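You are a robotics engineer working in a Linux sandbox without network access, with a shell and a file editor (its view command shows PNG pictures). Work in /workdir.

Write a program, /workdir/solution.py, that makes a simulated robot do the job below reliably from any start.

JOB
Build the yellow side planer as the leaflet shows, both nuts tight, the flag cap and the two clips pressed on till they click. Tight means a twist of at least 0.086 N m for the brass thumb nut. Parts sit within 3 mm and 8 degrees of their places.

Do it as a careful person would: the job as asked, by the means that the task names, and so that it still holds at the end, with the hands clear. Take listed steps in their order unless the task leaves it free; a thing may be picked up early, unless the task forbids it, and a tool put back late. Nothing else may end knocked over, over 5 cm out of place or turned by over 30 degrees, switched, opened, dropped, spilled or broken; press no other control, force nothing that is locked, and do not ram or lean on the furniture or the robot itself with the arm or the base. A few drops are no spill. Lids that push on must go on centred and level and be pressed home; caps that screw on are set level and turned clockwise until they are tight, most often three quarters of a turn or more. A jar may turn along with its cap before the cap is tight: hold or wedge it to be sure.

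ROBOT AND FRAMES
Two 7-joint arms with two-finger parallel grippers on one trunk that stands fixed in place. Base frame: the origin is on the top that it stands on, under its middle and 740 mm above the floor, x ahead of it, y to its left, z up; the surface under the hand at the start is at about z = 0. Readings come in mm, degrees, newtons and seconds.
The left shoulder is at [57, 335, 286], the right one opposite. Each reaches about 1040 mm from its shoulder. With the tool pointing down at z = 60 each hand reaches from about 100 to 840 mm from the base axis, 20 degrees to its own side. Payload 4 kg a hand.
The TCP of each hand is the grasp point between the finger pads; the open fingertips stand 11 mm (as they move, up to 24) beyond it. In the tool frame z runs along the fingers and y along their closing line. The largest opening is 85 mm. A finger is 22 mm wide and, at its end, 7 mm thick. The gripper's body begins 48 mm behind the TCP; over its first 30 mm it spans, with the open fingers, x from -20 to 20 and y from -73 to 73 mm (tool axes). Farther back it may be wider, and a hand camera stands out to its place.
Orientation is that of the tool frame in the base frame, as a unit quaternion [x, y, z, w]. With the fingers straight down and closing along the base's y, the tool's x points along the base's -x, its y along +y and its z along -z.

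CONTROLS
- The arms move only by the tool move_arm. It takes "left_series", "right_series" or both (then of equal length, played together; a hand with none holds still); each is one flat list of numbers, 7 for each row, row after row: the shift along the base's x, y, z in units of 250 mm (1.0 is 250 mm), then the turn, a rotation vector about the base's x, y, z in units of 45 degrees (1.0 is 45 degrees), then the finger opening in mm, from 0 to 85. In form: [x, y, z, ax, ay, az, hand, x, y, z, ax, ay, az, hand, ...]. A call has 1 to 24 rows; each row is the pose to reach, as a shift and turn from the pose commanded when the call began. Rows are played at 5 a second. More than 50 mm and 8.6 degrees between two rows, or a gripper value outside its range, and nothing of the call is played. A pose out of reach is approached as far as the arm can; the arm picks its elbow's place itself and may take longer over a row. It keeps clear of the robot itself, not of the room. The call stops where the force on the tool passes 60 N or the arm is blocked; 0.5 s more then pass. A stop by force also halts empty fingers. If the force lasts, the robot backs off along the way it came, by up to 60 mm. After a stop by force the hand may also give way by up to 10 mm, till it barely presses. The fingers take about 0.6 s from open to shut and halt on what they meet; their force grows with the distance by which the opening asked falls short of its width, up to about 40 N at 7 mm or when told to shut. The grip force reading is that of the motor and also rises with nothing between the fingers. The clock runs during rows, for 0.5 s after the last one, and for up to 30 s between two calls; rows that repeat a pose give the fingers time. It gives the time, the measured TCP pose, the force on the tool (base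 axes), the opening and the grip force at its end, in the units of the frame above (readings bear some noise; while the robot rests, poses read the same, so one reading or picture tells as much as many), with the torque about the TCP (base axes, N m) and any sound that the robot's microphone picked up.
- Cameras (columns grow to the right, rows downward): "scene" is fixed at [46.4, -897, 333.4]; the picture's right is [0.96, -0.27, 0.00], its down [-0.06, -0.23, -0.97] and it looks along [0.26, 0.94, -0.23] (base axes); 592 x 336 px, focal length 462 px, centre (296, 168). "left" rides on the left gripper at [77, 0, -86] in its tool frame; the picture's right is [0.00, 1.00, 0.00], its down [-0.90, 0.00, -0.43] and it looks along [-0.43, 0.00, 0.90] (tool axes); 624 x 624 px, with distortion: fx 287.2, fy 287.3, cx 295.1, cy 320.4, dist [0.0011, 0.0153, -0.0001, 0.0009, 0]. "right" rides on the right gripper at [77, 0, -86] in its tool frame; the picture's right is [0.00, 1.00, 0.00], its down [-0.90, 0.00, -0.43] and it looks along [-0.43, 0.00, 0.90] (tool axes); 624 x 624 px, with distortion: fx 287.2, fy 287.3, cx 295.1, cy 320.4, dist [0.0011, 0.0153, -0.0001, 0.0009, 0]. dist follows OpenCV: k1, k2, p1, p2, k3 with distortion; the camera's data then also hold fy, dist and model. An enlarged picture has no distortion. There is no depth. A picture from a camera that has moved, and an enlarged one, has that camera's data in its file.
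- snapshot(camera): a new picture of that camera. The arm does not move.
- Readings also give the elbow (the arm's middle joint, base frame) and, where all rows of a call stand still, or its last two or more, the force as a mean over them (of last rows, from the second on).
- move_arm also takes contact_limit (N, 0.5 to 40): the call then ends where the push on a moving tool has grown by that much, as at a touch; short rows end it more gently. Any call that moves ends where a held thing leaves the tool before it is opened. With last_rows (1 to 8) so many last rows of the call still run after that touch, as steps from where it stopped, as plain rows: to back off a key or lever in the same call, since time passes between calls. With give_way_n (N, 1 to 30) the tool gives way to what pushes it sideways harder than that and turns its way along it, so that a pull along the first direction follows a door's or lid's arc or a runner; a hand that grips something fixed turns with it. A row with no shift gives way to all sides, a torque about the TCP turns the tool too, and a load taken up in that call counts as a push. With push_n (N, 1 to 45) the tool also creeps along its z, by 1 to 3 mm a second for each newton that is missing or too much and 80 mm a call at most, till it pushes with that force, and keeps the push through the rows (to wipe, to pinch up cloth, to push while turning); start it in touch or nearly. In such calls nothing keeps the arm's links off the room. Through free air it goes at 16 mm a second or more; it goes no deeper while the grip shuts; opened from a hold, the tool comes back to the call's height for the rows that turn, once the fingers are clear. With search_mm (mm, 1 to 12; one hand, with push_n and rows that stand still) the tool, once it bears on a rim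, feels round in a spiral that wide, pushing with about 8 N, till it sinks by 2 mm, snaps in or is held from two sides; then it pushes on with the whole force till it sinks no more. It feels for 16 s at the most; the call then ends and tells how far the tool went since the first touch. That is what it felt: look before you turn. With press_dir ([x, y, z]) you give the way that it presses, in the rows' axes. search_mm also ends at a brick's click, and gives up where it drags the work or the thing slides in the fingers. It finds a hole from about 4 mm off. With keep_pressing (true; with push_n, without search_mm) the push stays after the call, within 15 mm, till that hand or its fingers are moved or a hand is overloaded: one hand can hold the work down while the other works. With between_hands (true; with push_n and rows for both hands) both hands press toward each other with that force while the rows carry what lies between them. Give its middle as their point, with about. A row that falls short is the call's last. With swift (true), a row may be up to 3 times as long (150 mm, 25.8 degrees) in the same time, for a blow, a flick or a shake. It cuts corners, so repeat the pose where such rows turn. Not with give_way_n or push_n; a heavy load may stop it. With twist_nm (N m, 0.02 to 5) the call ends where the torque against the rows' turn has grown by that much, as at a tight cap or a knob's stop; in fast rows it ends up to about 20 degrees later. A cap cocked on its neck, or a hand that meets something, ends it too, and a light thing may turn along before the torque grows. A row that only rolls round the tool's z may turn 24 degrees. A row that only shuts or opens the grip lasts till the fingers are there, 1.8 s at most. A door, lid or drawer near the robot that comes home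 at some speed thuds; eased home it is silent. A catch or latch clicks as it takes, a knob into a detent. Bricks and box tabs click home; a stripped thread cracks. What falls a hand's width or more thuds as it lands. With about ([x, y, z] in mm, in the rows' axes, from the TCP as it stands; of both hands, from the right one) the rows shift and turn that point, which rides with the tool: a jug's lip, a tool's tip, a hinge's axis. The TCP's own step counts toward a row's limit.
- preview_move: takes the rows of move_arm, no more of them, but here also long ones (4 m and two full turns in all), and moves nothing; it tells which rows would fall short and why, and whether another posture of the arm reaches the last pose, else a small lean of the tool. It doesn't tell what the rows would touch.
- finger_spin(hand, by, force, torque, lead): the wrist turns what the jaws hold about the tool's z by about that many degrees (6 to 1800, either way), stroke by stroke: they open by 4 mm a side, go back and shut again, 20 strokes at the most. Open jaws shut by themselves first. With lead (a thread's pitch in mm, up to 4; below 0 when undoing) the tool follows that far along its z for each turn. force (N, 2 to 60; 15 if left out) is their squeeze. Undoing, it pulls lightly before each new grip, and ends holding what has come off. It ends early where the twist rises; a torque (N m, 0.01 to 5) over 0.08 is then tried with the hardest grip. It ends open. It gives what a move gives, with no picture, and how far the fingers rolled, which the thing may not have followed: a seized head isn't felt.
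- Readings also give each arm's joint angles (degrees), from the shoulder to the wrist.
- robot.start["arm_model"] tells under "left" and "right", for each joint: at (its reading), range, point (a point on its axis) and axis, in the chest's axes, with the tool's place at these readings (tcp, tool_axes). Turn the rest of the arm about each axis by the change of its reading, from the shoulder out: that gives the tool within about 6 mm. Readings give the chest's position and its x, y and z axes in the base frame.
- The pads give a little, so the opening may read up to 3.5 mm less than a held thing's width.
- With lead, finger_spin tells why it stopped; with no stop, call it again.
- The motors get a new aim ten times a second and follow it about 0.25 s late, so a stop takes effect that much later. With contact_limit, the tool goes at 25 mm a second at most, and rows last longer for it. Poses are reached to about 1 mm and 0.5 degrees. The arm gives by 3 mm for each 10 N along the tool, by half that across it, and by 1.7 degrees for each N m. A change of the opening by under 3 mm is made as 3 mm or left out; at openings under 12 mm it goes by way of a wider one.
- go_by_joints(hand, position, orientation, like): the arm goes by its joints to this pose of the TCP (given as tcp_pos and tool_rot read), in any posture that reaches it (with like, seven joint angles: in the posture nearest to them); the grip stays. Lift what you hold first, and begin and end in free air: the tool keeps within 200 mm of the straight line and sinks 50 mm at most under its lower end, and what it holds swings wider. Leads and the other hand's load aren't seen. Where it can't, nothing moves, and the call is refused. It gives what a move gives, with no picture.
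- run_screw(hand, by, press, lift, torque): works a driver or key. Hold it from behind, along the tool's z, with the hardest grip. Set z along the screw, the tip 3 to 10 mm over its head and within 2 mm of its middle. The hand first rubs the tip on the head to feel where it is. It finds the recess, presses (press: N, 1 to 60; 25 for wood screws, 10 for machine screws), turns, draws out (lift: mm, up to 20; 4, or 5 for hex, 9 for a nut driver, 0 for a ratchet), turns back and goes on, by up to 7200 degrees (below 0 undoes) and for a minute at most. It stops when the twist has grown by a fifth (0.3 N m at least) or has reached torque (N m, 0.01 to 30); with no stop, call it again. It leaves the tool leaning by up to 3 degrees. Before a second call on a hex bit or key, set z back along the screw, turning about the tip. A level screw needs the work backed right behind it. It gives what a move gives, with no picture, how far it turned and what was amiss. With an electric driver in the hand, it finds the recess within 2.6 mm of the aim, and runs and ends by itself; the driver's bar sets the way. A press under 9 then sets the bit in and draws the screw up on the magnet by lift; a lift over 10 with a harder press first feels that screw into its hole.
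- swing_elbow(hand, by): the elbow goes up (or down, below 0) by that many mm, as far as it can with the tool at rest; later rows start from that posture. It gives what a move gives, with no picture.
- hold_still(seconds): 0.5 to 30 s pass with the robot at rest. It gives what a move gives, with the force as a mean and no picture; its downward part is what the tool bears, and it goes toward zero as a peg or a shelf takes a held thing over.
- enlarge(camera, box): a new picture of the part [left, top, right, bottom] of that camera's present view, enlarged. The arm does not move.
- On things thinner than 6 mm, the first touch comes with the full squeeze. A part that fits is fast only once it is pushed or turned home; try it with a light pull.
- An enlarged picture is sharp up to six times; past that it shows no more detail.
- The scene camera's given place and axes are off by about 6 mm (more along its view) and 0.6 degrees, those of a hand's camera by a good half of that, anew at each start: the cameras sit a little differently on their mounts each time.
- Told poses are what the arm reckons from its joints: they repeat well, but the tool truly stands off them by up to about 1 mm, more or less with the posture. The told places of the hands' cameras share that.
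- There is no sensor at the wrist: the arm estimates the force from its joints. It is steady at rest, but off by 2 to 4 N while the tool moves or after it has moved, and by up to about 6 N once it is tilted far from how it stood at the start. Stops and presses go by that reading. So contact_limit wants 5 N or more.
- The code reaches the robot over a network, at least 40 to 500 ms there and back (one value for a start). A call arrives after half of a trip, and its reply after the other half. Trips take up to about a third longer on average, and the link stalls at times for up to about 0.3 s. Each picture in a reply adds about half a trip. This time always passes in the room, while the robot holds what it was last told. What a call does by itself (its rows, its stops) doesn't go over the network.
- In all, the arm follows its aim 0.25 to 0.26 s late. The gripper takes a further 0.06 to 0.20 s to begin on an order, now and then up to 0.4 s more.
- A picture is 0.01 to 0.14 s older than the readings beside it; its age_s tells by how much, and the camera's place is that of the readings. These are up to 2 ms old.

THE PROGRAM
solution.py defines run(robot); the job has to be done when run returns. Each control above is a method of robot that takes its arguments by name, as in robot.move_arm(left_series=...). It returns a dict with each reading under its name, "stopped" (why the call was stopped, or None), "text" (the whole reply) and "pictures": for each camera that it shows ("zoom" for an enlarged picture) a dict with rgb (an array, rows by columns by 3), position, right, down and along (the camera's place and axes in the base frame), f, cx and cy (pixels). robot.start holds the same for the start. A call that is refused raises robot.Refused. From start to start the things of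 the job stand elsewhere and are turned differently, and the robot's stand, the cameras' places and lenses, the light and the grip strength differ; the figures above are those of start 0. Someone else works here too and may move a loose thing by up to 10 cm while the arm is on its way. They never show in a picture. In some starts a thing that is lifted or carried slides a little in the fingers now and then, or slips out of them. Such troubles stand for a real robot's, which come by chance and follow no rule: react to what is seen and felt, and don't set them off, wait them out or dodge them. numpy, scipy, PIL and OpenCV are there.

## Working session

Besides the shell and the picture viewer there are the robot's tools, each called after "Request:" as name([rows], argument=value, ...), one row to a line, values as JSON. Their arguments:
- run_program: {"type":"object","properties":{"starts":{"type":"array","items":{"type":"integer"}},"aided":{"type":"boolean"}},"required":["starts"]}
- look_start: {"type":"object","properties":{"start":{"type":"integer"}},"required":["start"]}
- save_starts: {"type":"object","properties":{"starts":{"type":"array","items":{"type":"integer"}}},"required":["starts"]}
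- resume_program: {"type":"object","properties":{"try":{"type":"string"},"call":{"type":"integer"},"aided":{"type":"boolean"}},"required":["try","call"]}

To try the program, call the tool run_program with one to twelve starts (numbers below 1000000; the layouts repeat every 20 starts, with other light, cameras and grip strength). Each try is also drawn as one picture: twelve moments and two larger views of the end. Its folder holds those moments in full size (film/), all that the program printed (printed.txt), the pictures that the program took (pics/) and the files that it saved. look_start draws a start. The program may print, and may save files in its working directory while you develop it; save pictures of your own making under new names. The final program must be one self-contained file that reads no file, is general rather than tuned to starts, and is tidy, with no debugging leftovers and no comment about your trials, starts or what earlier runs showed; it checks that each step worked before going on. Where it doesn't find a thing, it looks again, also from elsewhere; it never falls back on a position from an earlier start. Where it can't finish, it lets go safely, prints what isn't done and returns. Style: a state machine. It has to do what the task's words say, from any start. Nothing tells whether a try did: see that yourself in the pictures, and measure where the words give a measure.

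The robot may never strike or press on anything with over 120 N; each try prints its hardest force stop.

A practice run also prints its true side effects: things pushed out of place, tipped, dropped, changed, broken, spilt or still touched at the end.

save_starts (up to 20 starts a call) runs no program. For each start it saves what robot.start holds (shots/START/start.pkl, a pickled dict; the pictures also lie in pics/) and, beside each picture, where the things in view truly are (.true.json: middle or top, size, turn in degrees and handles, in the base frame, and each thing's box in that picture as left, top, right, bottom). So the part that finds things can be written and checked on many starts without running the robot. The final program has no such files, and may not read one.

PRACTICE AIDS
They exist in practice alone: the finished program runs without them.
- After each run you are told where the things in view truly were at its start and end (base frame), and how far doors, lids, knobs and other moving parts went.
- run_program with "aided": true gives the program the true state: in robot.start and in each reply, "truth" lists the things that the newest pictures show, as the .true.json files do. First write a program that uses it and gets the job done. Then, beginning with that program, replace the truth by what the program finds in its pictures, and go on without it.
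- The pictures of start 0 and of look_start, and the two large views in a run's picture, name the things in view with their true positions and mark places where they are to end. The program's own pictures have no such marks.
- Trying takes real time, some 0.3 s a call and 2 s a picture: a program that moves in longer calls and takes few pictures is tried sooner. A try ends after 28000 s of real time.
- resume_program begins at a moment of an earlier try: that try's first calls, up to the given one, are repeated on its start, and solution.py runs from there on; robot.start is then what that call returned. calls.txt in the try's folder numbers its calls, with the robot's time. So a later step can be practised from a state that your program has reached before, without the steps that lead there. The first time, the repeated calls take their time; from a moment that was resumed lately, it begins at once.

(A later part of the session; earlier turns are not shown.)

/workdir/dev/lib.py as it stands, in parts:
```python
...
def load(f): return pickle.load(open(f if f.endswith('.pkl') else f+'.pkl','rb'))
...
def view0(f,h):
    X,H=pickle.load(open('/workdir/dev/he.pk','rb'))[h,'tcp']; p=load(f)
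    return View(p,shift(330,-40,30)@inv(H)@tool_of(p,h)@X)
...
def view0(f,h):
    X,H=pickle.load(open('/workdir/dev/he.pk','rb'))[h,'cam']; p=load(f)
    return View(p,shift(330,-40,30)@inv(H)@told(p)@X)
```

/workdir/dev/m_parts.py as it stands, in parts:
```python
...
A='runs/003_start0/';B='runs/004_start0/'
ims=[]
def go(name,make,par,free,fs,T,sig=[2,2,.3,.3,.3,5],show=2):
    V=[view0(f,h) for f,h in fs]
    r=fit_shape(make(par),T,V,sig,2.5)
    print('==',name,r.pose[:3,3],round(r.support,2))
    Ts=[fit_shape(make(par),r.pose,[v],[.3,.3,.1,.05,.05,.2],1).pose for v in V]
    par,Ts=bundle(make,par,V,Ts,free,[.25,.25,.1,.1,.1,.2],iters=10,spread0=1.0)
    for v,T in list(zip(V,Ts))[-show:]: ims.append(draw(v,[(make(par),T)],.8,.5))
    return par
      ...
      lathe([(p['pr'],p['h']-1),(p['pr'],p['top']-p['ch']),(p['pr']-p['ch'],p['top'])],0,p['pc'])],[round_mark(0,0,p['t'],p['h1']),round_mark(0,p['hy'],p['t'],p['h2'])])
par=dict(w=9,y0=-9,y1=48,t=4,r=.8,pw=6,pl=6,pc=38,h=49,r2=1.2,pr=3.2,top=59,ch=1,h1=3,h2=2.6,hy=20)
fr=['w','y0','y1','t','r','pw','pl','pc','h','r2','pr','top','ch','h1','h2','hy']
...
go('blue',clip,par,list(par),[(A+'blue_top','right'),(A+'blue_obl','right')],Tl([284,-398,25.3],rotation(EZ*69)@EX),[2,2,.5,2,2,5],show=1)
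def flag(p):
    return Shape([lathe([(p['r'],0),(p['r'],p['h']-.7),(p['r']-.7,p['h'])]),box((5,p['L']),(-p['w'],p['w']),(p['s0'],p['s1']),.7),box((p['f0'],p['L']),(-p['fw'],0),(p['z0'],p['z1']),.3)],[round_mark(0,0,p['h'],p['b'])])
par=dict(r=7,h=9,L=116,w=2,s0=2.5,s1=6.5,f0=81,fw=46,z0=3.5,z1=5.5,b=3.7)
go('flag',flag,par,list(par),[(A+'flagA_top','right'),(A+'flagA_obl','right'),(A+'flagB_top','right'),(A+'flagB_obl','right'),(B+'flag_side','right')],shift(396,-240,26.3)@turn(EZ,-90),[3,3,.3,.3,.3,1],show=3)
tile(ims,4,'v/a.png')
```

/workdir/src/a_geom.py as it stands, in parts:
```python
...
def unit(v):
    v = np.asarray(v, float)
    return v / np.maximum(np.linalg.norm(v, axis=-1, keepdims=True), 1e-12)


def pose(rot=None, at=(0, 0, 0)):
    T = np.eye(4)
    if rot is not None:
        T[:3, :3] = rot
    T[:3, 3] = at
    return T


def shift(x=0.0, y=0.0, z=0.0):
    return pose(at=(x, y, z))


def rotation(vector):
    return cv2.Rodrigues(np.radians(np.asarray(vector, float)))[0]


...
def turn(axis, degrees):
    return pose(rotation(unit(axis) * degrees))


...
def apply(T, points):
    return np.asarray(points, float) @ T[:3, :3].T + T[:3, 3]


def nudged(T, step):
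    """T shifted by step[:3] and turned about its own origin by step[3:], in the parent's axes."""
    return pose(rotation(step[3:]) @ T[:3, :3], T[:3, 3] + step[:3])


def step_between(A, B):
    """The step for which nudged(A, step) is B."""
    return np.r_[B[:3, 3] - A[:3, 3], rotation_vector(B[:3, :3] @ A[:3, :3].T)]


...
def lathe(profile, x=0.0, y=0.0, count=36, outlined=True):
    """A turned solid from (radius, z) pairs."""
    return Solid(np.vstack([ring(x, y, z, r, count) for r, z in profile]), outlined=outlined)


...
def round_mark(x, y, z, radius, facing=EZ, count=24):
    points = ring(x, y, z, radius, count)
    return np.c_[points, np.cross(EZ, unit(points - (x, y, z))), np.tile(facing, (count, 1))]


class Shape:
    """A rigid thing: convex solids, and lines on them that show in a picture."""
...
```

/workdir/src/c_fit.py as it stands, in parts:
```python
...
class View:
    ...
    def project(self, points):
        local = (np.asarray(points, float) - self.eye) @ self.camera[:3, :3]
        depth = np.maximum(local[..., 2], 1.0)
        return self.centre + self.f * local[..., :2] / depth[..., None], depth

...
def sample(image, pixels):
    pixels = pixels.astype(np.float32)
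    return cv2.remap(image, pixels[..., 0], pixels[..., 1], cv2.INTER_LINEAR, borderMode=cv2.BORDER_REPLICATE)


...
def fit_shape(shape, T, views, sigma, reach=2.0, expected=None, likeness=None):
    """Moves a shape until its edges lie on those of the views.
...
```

View /workdir/v/a.png

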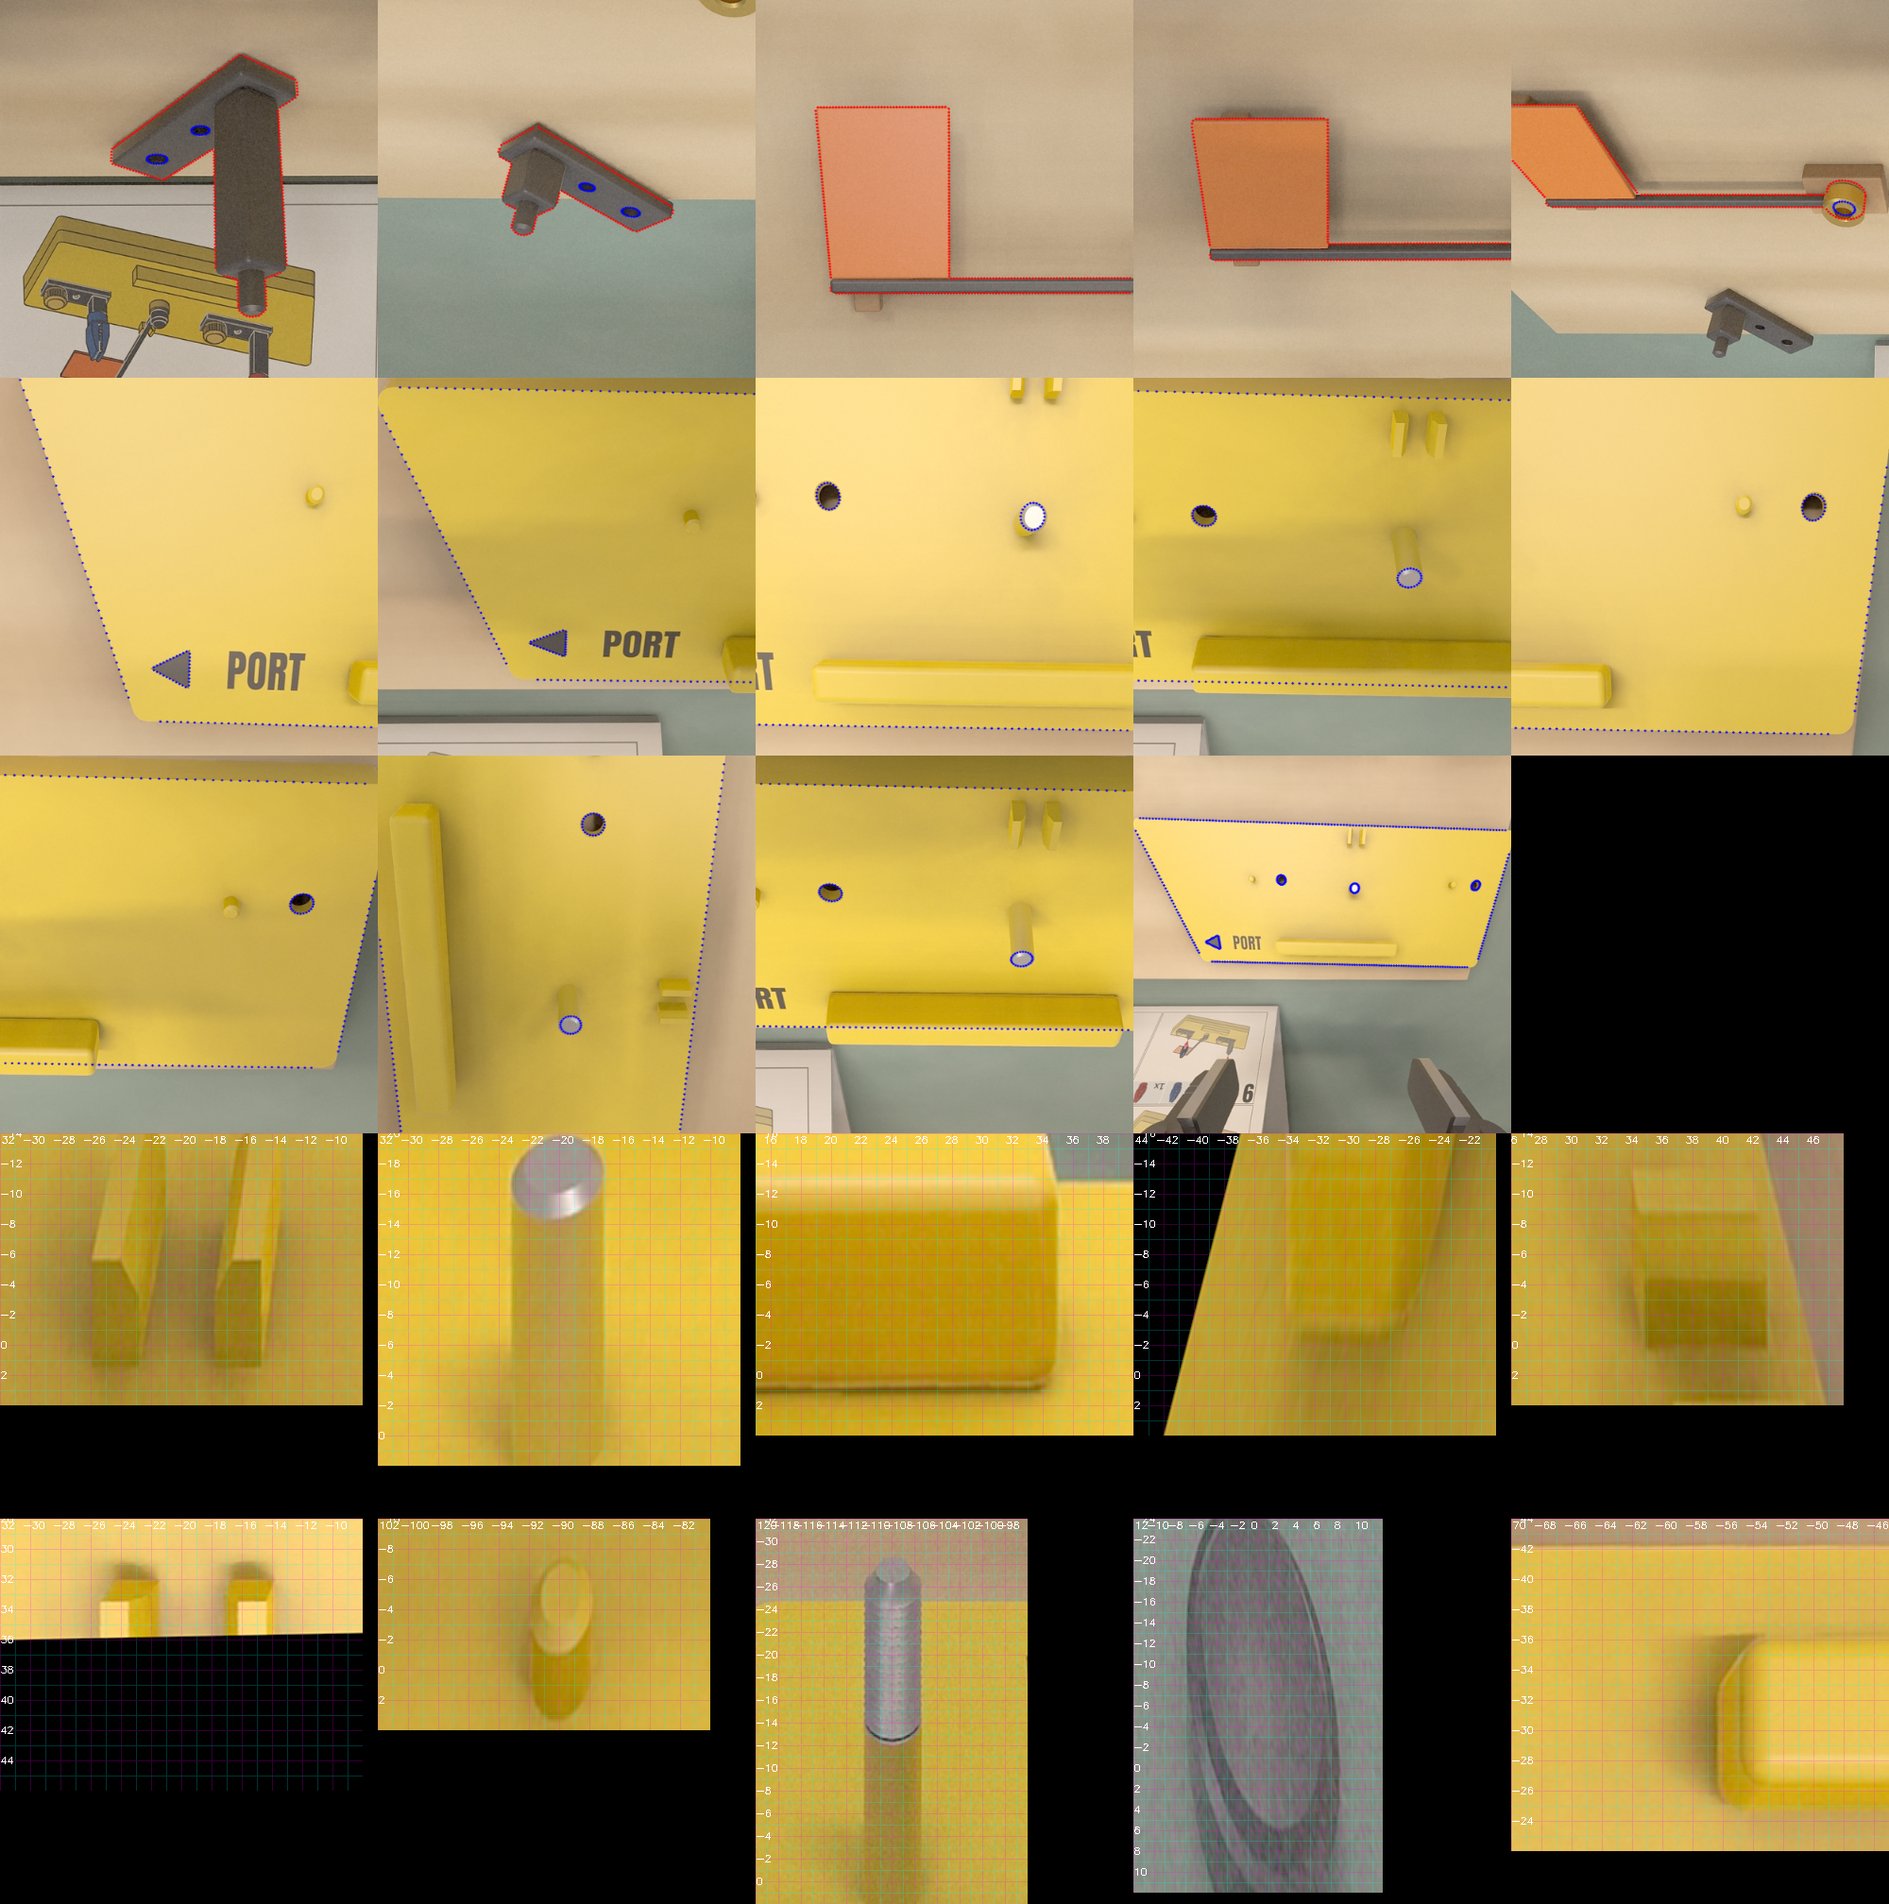

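```bash
cd /workdir; python3 - <<'EOF'
s=open('dev/m_parts.py').read()
head=s[:s.index('par=dict(w=9')]
s2=head+'''
def flag(p):
    return Shape([lathe([(p['r'],0),(p['r'],p['h']-.7),(p['r']-.7,p['h'])]),box((5,p['L']),(-p['w'],p['w']),(p['s0'],p['s1']),.7),box((p['f0'],p['L']),(-p['fw'],0),(p['z0'],p['z1']),.3)],[round_mark(0,0,p['h'],p['b'])])
fs=[(A+'flagA_top','right'),(A+'flagA_obl','right'),(A+'flagB_top','right'),(A+'flagB_obl','right'),(B+'flag_side','right')]
V=[view0(*f) for f in fs]
for ds in(-3,-2,-1,0):
  par=dict(r=7.3,h=8,L=115.5,w=2,s0=2+ds,s1=6+ds,f0=81,fw=45,z0=3+ds,z1=5+ds,b=3.9)
  best=max((fit_shape(flag(par),shift(395,-240,25.7)@turn(EZ,-90)@turn(EY,a),V,[3,3,.3,1,3,2],1) for a in(0,1,2,3)),key=lambda r:r.support)
  print(ds,step_between(shift(395,-240,26)@turn(EZ,-90),best.pose),best.support)
  go('flag',flag,par,list(par),fs,best.pose,[3,3,.3,1,1,1],show=0)
ims.clear()
out=[(-45,-125,0),(-45,95,0),(45,125,0),(45,-125,0)]
def prof(v,T,x,ys):
    z=np.arange(-18,3,.1);P=np.array([[(x,y,zz) for zz in z] for y in ys]);u=v.project(apply(T,P))[0];pr=sample(v.smooth,u).mean(0);g=np.linalg.norm(np.gradient(pr,axis=0),axis=1)
    return [(round(z[i],1),round(g[i],1)) for i in range(1,len(z)-1) if g[i]>g[i-1] and g[i]>g[i+1] and g[i]>.5]
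print('hull',prof(view0(A+'hullA_obl','right'),shift(330,-40,30),-45,np.arange(-110,-70)),prof(view0(A+'hullC_obl','right'),shift(330,-40,30),-45,np.arange(50,85)))
print('pocket',prof(view0(A+'hullB_obl','right'),shift(330,-40,30),38,np.arange(-30,0)))
T=nudged(shift(448,211,30)@turn(EZ,179),np.array([0.53,-0.73,-1.39,0.05,-0.22,-0.07]))
for f,ys in(('covA_obl',np.arange(70,100)),('covC_obl',np.arange(-100,-70)),('covB_obl',np.arange(0,30))): print('cover',prof(view0(B+f,'left'),T,45,ys))
'''
open('dev/m_parts3.py','w').write(s2)
EOF
python3 dev/m_parts3.py
cat > dev/m_ik.py <<'EOF'
from lib import *
s=pickle.load(open('runs/004_start0/start.pkl','rb'));log=pickle.load(open('runs/004_start0/log.pkl','rb'))
def fk(m,q):
    R=np.eye(3);t=np.array([0,0,285.7]);A=[];P=[]
    for j in range(7):
        a=unit(m['axis'][j]);p=np.array(m['point'][j]);A.append(R@a);P.append(R@p+t)
        Rj=rotation(a*(q[j]-m['at'][j]));t=t+R@(p-Rj@p);R=R@Rj
    T=pose(R@np.array(m['tool_axes']).T,R@m['tcp']+t);A=np.array(A)
    return T,np.r_[np.radians(np.cross(A,T[:3,3]-P)).T,A.T],np.array(P),A
for h in('left','right'): print(fk(s['arm_model'][h],np.zeros(7))[2:])
prev=s
for n,kw,r in log:
    if 'left_tcp_pos' not in r: continue
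    for h in('left','right'):
        if h+'_series' in kw and 'out of reach' not in r['text']:
            m=s['arm_model'][h];q0=np.array(prev[h+'_joint angles']);q1=np.array(r[h+'_joint angles'])
            if np.abs(q1-q0).max()<15: continue
            T0=fk(m,q0)[0];d=step_between(T0,fk(m,q1)[0]);q=q0.copy()
            for k in np.linspace(0,1,31)[1:]:
                T,J=fk(m,q)[:2];q=q+np.linalg.pinv(J)@step_between(T,nudged(T0,d*k))
            print(h[0],q1,'move',np.abs(q1-q0).max().round(),'err',np.round(q1-q))
    prev=r
EOF
python3 dev/m_ik.py
```

```text
-3 [ 0.12 -0.15 -0.76  0.42  0.35  0.01] 0.7954456700475505
== flag [ 395.15 -240.14   24.98] 0.8
{'r': 7.26, 'h': 8.53, 'L': 115.53, 'w': 1.94, 's0': -0.94, 's1': 2.77, 'f0': 80.65, 'fw': 45.12, 'z0': -0.06, 'z1': 2.02, 'b': 3.94} rms 0.04407002311710568
-2 [ 0.07 -0.14 -0.81  0.97  0.52  0.02] 0.717653932503989
== flag [ 395.08 -240.14   24.53] 0.76
{'r': 7.25, 'h': 9.32, 'L': 115.31, 'w': 1.93, 's0': -0.06, 's1': 3.68, 'f0': 80.52, 'fw': 45.12, 'z0': 0.56, 'z1': 3.11, 'b': 3.93} rms 0.05155465711612139
-1 [ 0.04 -0.13 -0.54  1.71  0.52  0.02] 0.6871081458107828
== flag [ 395.05 -240.11   25.16] 0.69
{'r': 7.23, 'h': 8.48, 'L': 115.82, 'w': 1.93, 's0': -0.56, 's1': 3.23, 'f0': 80.74, 'fw': 45.48, 'z0': 0.49, 'z1': 2.43, 'b': 3.93} rms 0.0655828048283578
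0 [ 0.08 -0.07 -0.49  2.09 -0.14 -0.01] 0.6870536509697212
== flag [ 395.1  -240.07   25.44] 0.69
{'r': 7.24, 'h': 7.86, 'L': 115.69, 'w': 1.91, 's0': 0.18, 's1': 4.62, 'f0': 80.69, 'fw': 45.33, 'z0': 2.91, 'z1': 4.5, 'b': 3.96} rms 0.06134446216298205
hull [(np.float64(-13.2), np.float32(2.0)), (np.float64(-12.3), np.float32(0.7)), (np.float64(0.5), np.float32(7.4))] [(np.float64(-12.8), np.float32(2.2)), (np.float64(1.2), np.float32(10.1))]
pocket [(np.float64(-14.0), np.float32(0.6)), (np.float64(-10.7), np.float32(0.6)), (np.float64(-9.6), np.float32(2.5)), (np.float64(0.5), np.float32(13.3))]
cover [(np.float64(-0.4), np.float32(9.0))]
cover [(np.float64(-12.7), np.float32(2.2)), (np.float64(0.0), np.float32(9.1))]
cover [(np.float64(0.0), np.float32(10.2))]
(array([[  60.  ,  330.  ,  157.4 ],
       [  60.03,  335.33,  285.7 ],
       [  59.99,  341.76,  496.07],
       [  60.01,  335.35,  706.52],
       [  60.02,  328.97,  914.98],
       [  60.04,  328.81, 1020.85],
       [  60.03,  328.69, 1188.35]]), array([[ 0.,  0., -1.],
       [-0.,  1.,  0.],
       [-0.,  0.,  1.],
       [-0.,  1., -0.],
       [ 0., -0.,  1.],
       [ 0.,  1., -0.],
       [ 0., -0.,  1.]]))
(array([[  60.  , -330.  ,  157.4 ],
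       [  60.  , -335.41,  285.7 ],
       [  60.03, -341.78,  496.13],
       [  60.01, -335.35,  706.49],
       [  60.05, -328.97,  914.96],
       [  59.99, -328.85, 1020.89],
       [  59.98, -328.61, 1188.39]]), array([[ 0.,  0.,  1.],
       [-0.,  1.,  0.],
       [-0.,  0., -1.],
       [-0.,  1., -0.],
       [-0., -0., -1.],
       [-0.,  1.,  0.],
       [-0., -0., -1.]]))
r [-45.9   9.6 -48.7 101.    7.4  72.6 175.4] move 34.0 err [-7.  1. -9. -0.  2.  0. -2.]
l [ -3.3  42.5 -47.3  84.8  32.7  67.2 131. ] move 27.0 err [ 0. -0.  0. -0. -0. -0.  0.]
l [ -3.   27.4 -47.6 110.4  36.4  48.  115.6] move 26.0 err [ 0. -0.  0. -0. -0. -0.  0.]
l [-14.1  40.  -48.3  90.   31.9  65.  138.4] move 23.0 err [ 0. -0.  0. -0. -0.  0.  0.]
l [-18.6  23.7 -50.7 116.7  34.4  43.3 127.2] move 26.0 err [-0.  0. -0. -0.  0.  0. -0.]
l [-25.3  38.9 -49.6  92.9  32.3  63.8 147.4] move 23.0 err [-0.  0. -0. -0.  0.  0. -0.]
l [-35.4  22.5 -54.4 119.5  32.4  41.3 141. ] move 26.0 err [-0.  0. -0. -0.  0.  0. -0.]
l [-63.8   5.2 -73.8 136.3  12.2  32.9 160.4] move 27.0 err [-1.  0. -1. -0. -0.  0.  0.]
l [-24.2  18.2 -39.1 144.2  50.   17.8 120.3] move 40.0 err [-0.  0. -0. -0.  0.  0. -0.]
l [-64.4   5.2 -74.5 136.1  12.2  33.2 160.9] move 41.0 err [ 0. -0.  0.  0. -0. -0.  0.]
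l [-15.4  40.5 -50.   90.3  33.   65.1 137.8] move 49.0 err [-0.  0. -0. -0.  0.  0. -0.]
l [ -3.6  24.4 -28.8 107.   14.9  52.   57.6] move 80.0 err [ 0. -0.  0.  0. -0. -0.  0.]
l [ 11.8   9.7 -27.5 144.   94.3  25.3  54. ] move 80.0 err [ 0. -0.  1.  0.  0. -0. -0.]
l [-38.8  27.8 -87.4 130.   35.1  54.2 109.5] move 58.0 err [-0.  5. -5. -0.  6.  4. -8.]
l [-19.4  34.  -64.  137.9  53.   38.8  93.8] move 23.0 err [ 0. -0.  0.  0. -0. -0.  0.]
l [-38.9  27.  -86.7 130.   34.3  53.6 110.6] move 23.0 err [ 0. -0.  0. -0. -0. -0.  1.]
l [ 18.1  42.4 -60.4  94.8  39.6  66.8  91.4] move 57.0 err [ 0. -0.  1. -0. -0. -0.  0.]
l [ 25.2  36.2 -45.2  94.9  28.5  61.2  40.9] move 51.0 err [-0.  0. -0. -0.  0.  0. -0.]
l [ 34.8  31.5 -28.7  95.5  17.4  57.5  -9.5] move 50.0 err [ 0. -0.  1.  0. -0. -0.  0.]
l [ 44.2  29.  -14.   96.    8.3  55.7 -61.4] move 52.0 err [-1.  0. -1. -0.  1.  0. -1.]
l [ 47.7  47.7 -30.1  69.6  27.8  88.2  11.4] move 72.0 err [ 0. -0.  1.  0. -1. -0.  0.]
l [ 41.3  31.6 -49.1 111.9  58.7  61.2  57.4] move 46.0 err [ 0. -0.  0. -0. -0. -0.  0.]
l [ 13.   56.4 -63.7  75.1  30.4  83.  108.1] move 50.0 err [-0.  1. -1. -0.  1.  0. -1.]
l [-63.5  33.9 -94.5 100.2  33.5  84.  144.2] move 77.0 err [ 0.  1. -1. -0.  1.  1. -1.]
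r [ 13.6  28.6 -46.8 106.9  25.2  55.1 108.4] move 67.0 err [-0.  0. -0. -0.  0.  0.  0.]
r [  5.5  36.4 -63.2 106.3  37.1  61.2 156.4] move 49.0 err [-0.  0. -0. -0.  0.  0. -0.]
r [ -11.7   85.5 -123.8  123.6   75.3   97.   154.2] move 22.0 err [-5. -5.  6. -0. -2. -9.  3.]
r [ 18.9  56.  -94.8 124.8  74.6  94.6  37.1] move 117.0 err [-0. -0.  0. -0. -0. -1.  0.]
r [  -0.3   76.4 -100.9   86.    56.2  101.5   87.7] move 50.0 err [-1. -3.  4. -0. -2. -3.  2.]
r [ -15.2   80.2 -111.   119.9   95.    85.3  126. ] move 39.0 err [ 0.  0. -0. -0.  0.  0.  0.]
r [ 16.1  61.4 -85.  118.3  96.6  99.8  48.4] move 78.0 err [ -0.  -7.   7.  -0.  -3. -10.  -1.]
r [  1.3  54.4 -93.7 135.4  86.8  92.7  43.5] move 18.0 err [ 0.  0. -0. -0.  0.  0.  0.]
r [  9.8  66.6 -77.3 140.7 102.4  94.3  29.8] move 16.0 err [ 0. -0.  0. -0.  0. -0. -0.]
r [  1.1  53.9 -93.5 134.9  86.3  92.1  44.1] move 16.0 err [-0. -0.  0. -0. -0. -0.  0.]
r [  9.   47.6 -96.4 143.9  76.4  90.7  28.5] move 16.0 err [ 0.  0. -0. -0. -0.  0. -0.]
r [-12.5  53.3 -78.6 112.6  58.   68.1  90.2] move 40.0 err [ 0. -0.  0. -0. -0. -0.  0.]
l [-14.6  33.9 -73.6  97.3  33.9  75.1 114. ] move 49.0 err [ 0. -0.  0. -0. -0. -0.  0.]
r [-17.3  40.5 -93.3  86.6  40.7  94.4 107.1] move 27.0 err [ 0.  0. -0. -0.  0.  0. -0.]
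r [ -27.1   90.4 -138.6  113.8   71.2   78.9  175.5] move 68.0 err [ 7.  6. -9.  0.  6. 11. -5.]
l [-32.2  31.7 -79.7 103.3  32.7  73.3 123.8] move 18.0 err [ 0. -0.  0. -0. -0. -0.  0.]
l [-20.3  18.5 -53.4 103.7  16.5  66.   51.5] move 72.0 err [ 1. -0.  1.  0. -0. -0.  0.]
```

```bash
cd /workdir && ls -la . src dev runs && cat src/a_geom.py
```

```text
.:
total 48
drwxr-xr-x  9 agent agent 4096 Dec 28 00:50 .
drwxr-xr-x 22 root  root  4096 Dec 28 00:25 ..
drwxr-xr-x  2 agent agent 4096 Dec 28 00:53 dev
drwxr-xr-x  2 agent agent 4096 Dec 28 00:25 pics
drwxr-xr-x  5 agent agent 4096 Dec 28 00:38 runs
drwxr-xr-x 22 agent agent 4096 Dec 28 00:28 shots
-rw-r--r--  1 agent agent 5903 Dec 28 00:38 solution.py
drwxr-xr-x  2 agent agent 4096 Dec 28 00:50 src
drwxr-xr-x  3 agent agent 4096 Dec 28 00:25 start0
drwxr-xr-x  2 agent agent 4096 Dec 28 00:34 v

dev:
total 72
drwxr-xr-x 2 agent agent 4096 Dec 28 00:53 .
drwxr-xr-x 9 agent agent 4096 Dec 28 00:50 ..
-rw-r--r-- 1 agent agent 2915 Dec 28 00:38 base0.py
-rw-r--r-- 1 agent agent 1453 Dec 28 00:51 he.pk
-rw-r--r-- 1 agent agent 4332 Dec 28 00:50 hull.pk
-rw-r--r-- 1 agent agent 4421 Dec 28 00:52 lib.py
-rw-r--r-- 1 agent agent 1310 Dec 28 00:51 m_fin.py
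-rw-r--r-- 1 agent agent 1550 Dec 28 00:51 m_he.py
-rw-r--r-- 1 agent agent 1791 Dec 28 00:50 m_hull.py
-rw-r--r-- 1 agent agent 1182 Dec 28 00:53 m_ik.py
-rw-r--r-- 1 agent agent 3396 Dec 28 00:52 m_parts.py
-rw-r--r-- 1 agent agent 3910 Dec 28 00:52 m_parts2.py
-rw-r--r-- 1 agent agent 2501 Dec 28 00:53 m_parts3.py
-rw-r--r-- 1 agent agent  597 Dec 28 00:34 mont.py
-rw-r--r-- 1 agent agent 1193 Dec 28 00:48 rect.py
-rw-r--r-- 1 agent agent  637 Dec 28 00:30 st.py

runs:
total 20
drwxr-xr-x 5 agent agent 4096 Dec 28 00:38 .
drwxr-xr-x 9 agent agent 4096 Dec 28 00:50 ..
drwxr-xr-x 4 agent agent 4096 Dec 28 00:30 002_start0
drwxr-xr-x 4 agent agent 4096 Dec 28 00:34 003_start0
drwxr-xr-x 4 agent agent 4096 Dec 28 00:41 004_start0

src:
total 28
drwxr-xr-x 2 agent agent 4096 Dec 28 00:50 .
drwxr-xr-x 9 agent agent 4096 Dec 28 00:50 ..
-rw-r--r-- 1 agent agent 5887 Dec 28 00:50 a_geom.py
-rw-r--r-- 1 agent agent 9830 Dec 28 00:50 c_fit.py
import itertools
from dataclasses import dataclass, field

import cv2
import numpy as np
from scipy.spatial import ConvexHull, cKDTree
from scipy.spatial.transform import Rotation

EX, EY, EZ = np.eye(3)


# ---------------------------------------------------------------- poses (4 x 4, mm and degrees)

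def unit(v):
    v = np.asarray(v, float)
    return v / np.maximum(np.linalg.norm(v, axis=-1, keepdims=True), 1e-12)


def pose(rot=None, at=(0, 0, 0)):
    T = np.eye(4)
    if rot is not None:
        T[:3, :3] = rot
    T[:3, 3] = at
    return T


def shift(x=0.0, y=0.0, z=0.0):
    return pose(at=(x, y, z))


def rotation(vector):
    return cv2.Rodrigues(np.radians(np.asarray(vector, float)))[0]


def rotation_vector(rot):
    return np.degrees(Rotation.from_matrix(rot[:3, :3]).as_rotvec())


def turn(axis, degrees):
    return pose(rotation(unit(axis) * degrees))


def inv(T):
    return pose(T[:3, :3].T, -T[:3, :3].T @ T[:3, 3])


def apply(T, points):
    return np.asarray(points, float) @ T[:3, :3].T + T[:3, 3]


def nudged(T, step):
    """T shifted by step[:3] and turned about its own origin by step[3:], in the parent's axes."""
    return pose(rotation(step[3:]) @ T[:3, :3], T[:3, 3] + step[:3])


def step_between(A, B):
    """The step for which nudged(A, step) is B."""
    return np.r_[B[:3, 3] - A[:3, 3], rotation_vector(B[:3, :3] @ A[:3, :3].T)]


def angle_between(a, b):
    return float(np.degrees(np.arccos(np.clip(unit(a) @ unit(b), -1, 1))))


def swing(a, b):
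    """The smallest rotation that takes direction a to direction b."""
    axis = np.cross(unit(a), unit(b))
    if np.linalg.norm(axis) < 1e-8:
        axis = np.cross(a, EX if abs(unit(a)[0]) < 0.9 else EY)
    return rotation(unit(axis) * angle_between(a, b))


def yaw_of(T):
    return float(np.degrees(np.arctan2(T[1, 0] - T[0, 1], T[0, 0] + T[1, 1])))


def levelled(T):
    return pose(rotation(EZ * yaw_of(T)), T[:3, 3])


# ---------------------------------------------------------------- shapes

class Solid:
    """The convex hull of some corners, grown by a rounding radius."""

    def __init__(self, corners, rounding=0.0, outlined=True):
        self.corners = np.asarray(corners, float)
        self.rounding = rounding
        self.outlined = outlined
        self.planes = np.unique(np.round(ConvexHull(self.corners).equations, 4), axis=0)
        self.planes[:, 3] -= rounding

    def gap(self, points):
        return (points @ self.planes[:, :3].T + self.planes[:, 3]).max(axis=1)

    def hides(self, eye, points, grown=0.0):
        """Which points lie behind or inside the solid, seen from the eye."""
        start = self.planes[:, :3] @ eye + self.planes[:, 3] - grown
        slope = (points - eye) @ self.planes[:, :3].T
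        slope = np.where(np.abs(slope) < 1e-9, 1e-9, slope)
        cut = -start / slope
        enter = np.where(slope < 0, cut, 0.0).max(axis=1)
        leave = np.where(slope > 0, cut, 1.0).min(axis=1)
        return enter < np.minimum(leave, 1.0)

    def skin(self, spacing):
        """Points spread over the surface."""
        hull = ConvexHull(self.corners)
        points = []
        for (a, b, c), plane in zip(self.corners[hull.simplices], hull.equations):
            n = int(max(np.linalg.norm(b - a), np.linalg.norm(c - a), np.linalg.norm(c - b)) / spacing * 1.5) + 1
            i, j = np.triu_indices(n + 1)
            points.append(a + np.outer(i / n, b - a) + np.outer(1 - j / n, c - a) + plane[:3] * self.rounding)
        points = np.vstack(points)
        return points[np.unique(np.round(points / spacing), axis=0, return_index=True)[1]]


def box(xs, ys, zs, rounding=0.0, outlined=True):
    spans = [(min(s) + rounding, max(s) - rounding) for s in (xs, ys, zs)]
    return Solid(list(itertools.product(*spans)), rounding, outlined)


def ring(x, y, z, radius, count=36):
    a = np.arange(count) * 2 * np.pi / count
    return np.c_[x + radius * np.cos(a), y + radius * np.sin(a), np.full(count, float(z))]


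def lathe(profile, x=0.0, y=0.0, count=36, outlined=True):
    """A turned solid from (radius, z) pairs."""
    return Solid(np.vstack([ring(x, y, z, r, count) for r, z in profile]), outlined=outlined)


def mark(corners, facing=EZ, spacing=2.0, closed=True, trim=0.0):
    """A line on a face: rows of point, direction and the face's normal."""
    corners = np.asarray(corners, float)
    rows = []
    for a, b in zip(corners, np.roll(corners, -1, axis=0) if closed else corners[1:]):
        length = np.linalg.norm(b - a) - 2 * trim
        n = max(1, round(length / spacing))
        for s in trim + (np.arange(n) + 0.5) * length / n:
            rows.append(np.r_[a + unit(b - a) * s, unit(b - a), facing])
    return np.array(rows)


def round_mark(x, y, z, radius, facing=EZ, count=24):
    points = ring(x, y, z, radius, count)
    return np.c_[points, np.cross(EZ, unit(points - (x, y, z))), np.tile(facing, (count, 1))]


class Shape:
    """A rigid thing: convex solids, and lines on them that show in a picture."""

    def __init__(self, solids, marks=()):
        self.solids = list(solids)
        self.marks = np.vstack(marks) if len(marks) else np.zeros((0, 9))
        self._skins = {}

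    def skin(self, spacing=2.5):
        if spacing not in self._skins:
            self._skins[spacing] = np.vstack([s.skin(spacing) for s in self.solids])
        return self._skins[spacing]

    def gap(self, points):
        return np.min([s.gap(points) for s in self.solids], axis=0)

    def hides(self, T, eye, points, grown=0.0):
        back = inv(T)
        eye, points = apply(back, eye), apply(back, points)
        hidden = np.zeros(len(points), bool)
        for solid in self.solids:
            hidden |= solid.hides(eye, points, grown)
        return hidden

    def lowest(self, T):
        return min(apply(T, s.corners)[:, 2].min() - s.rounding for s in self.solids)
```

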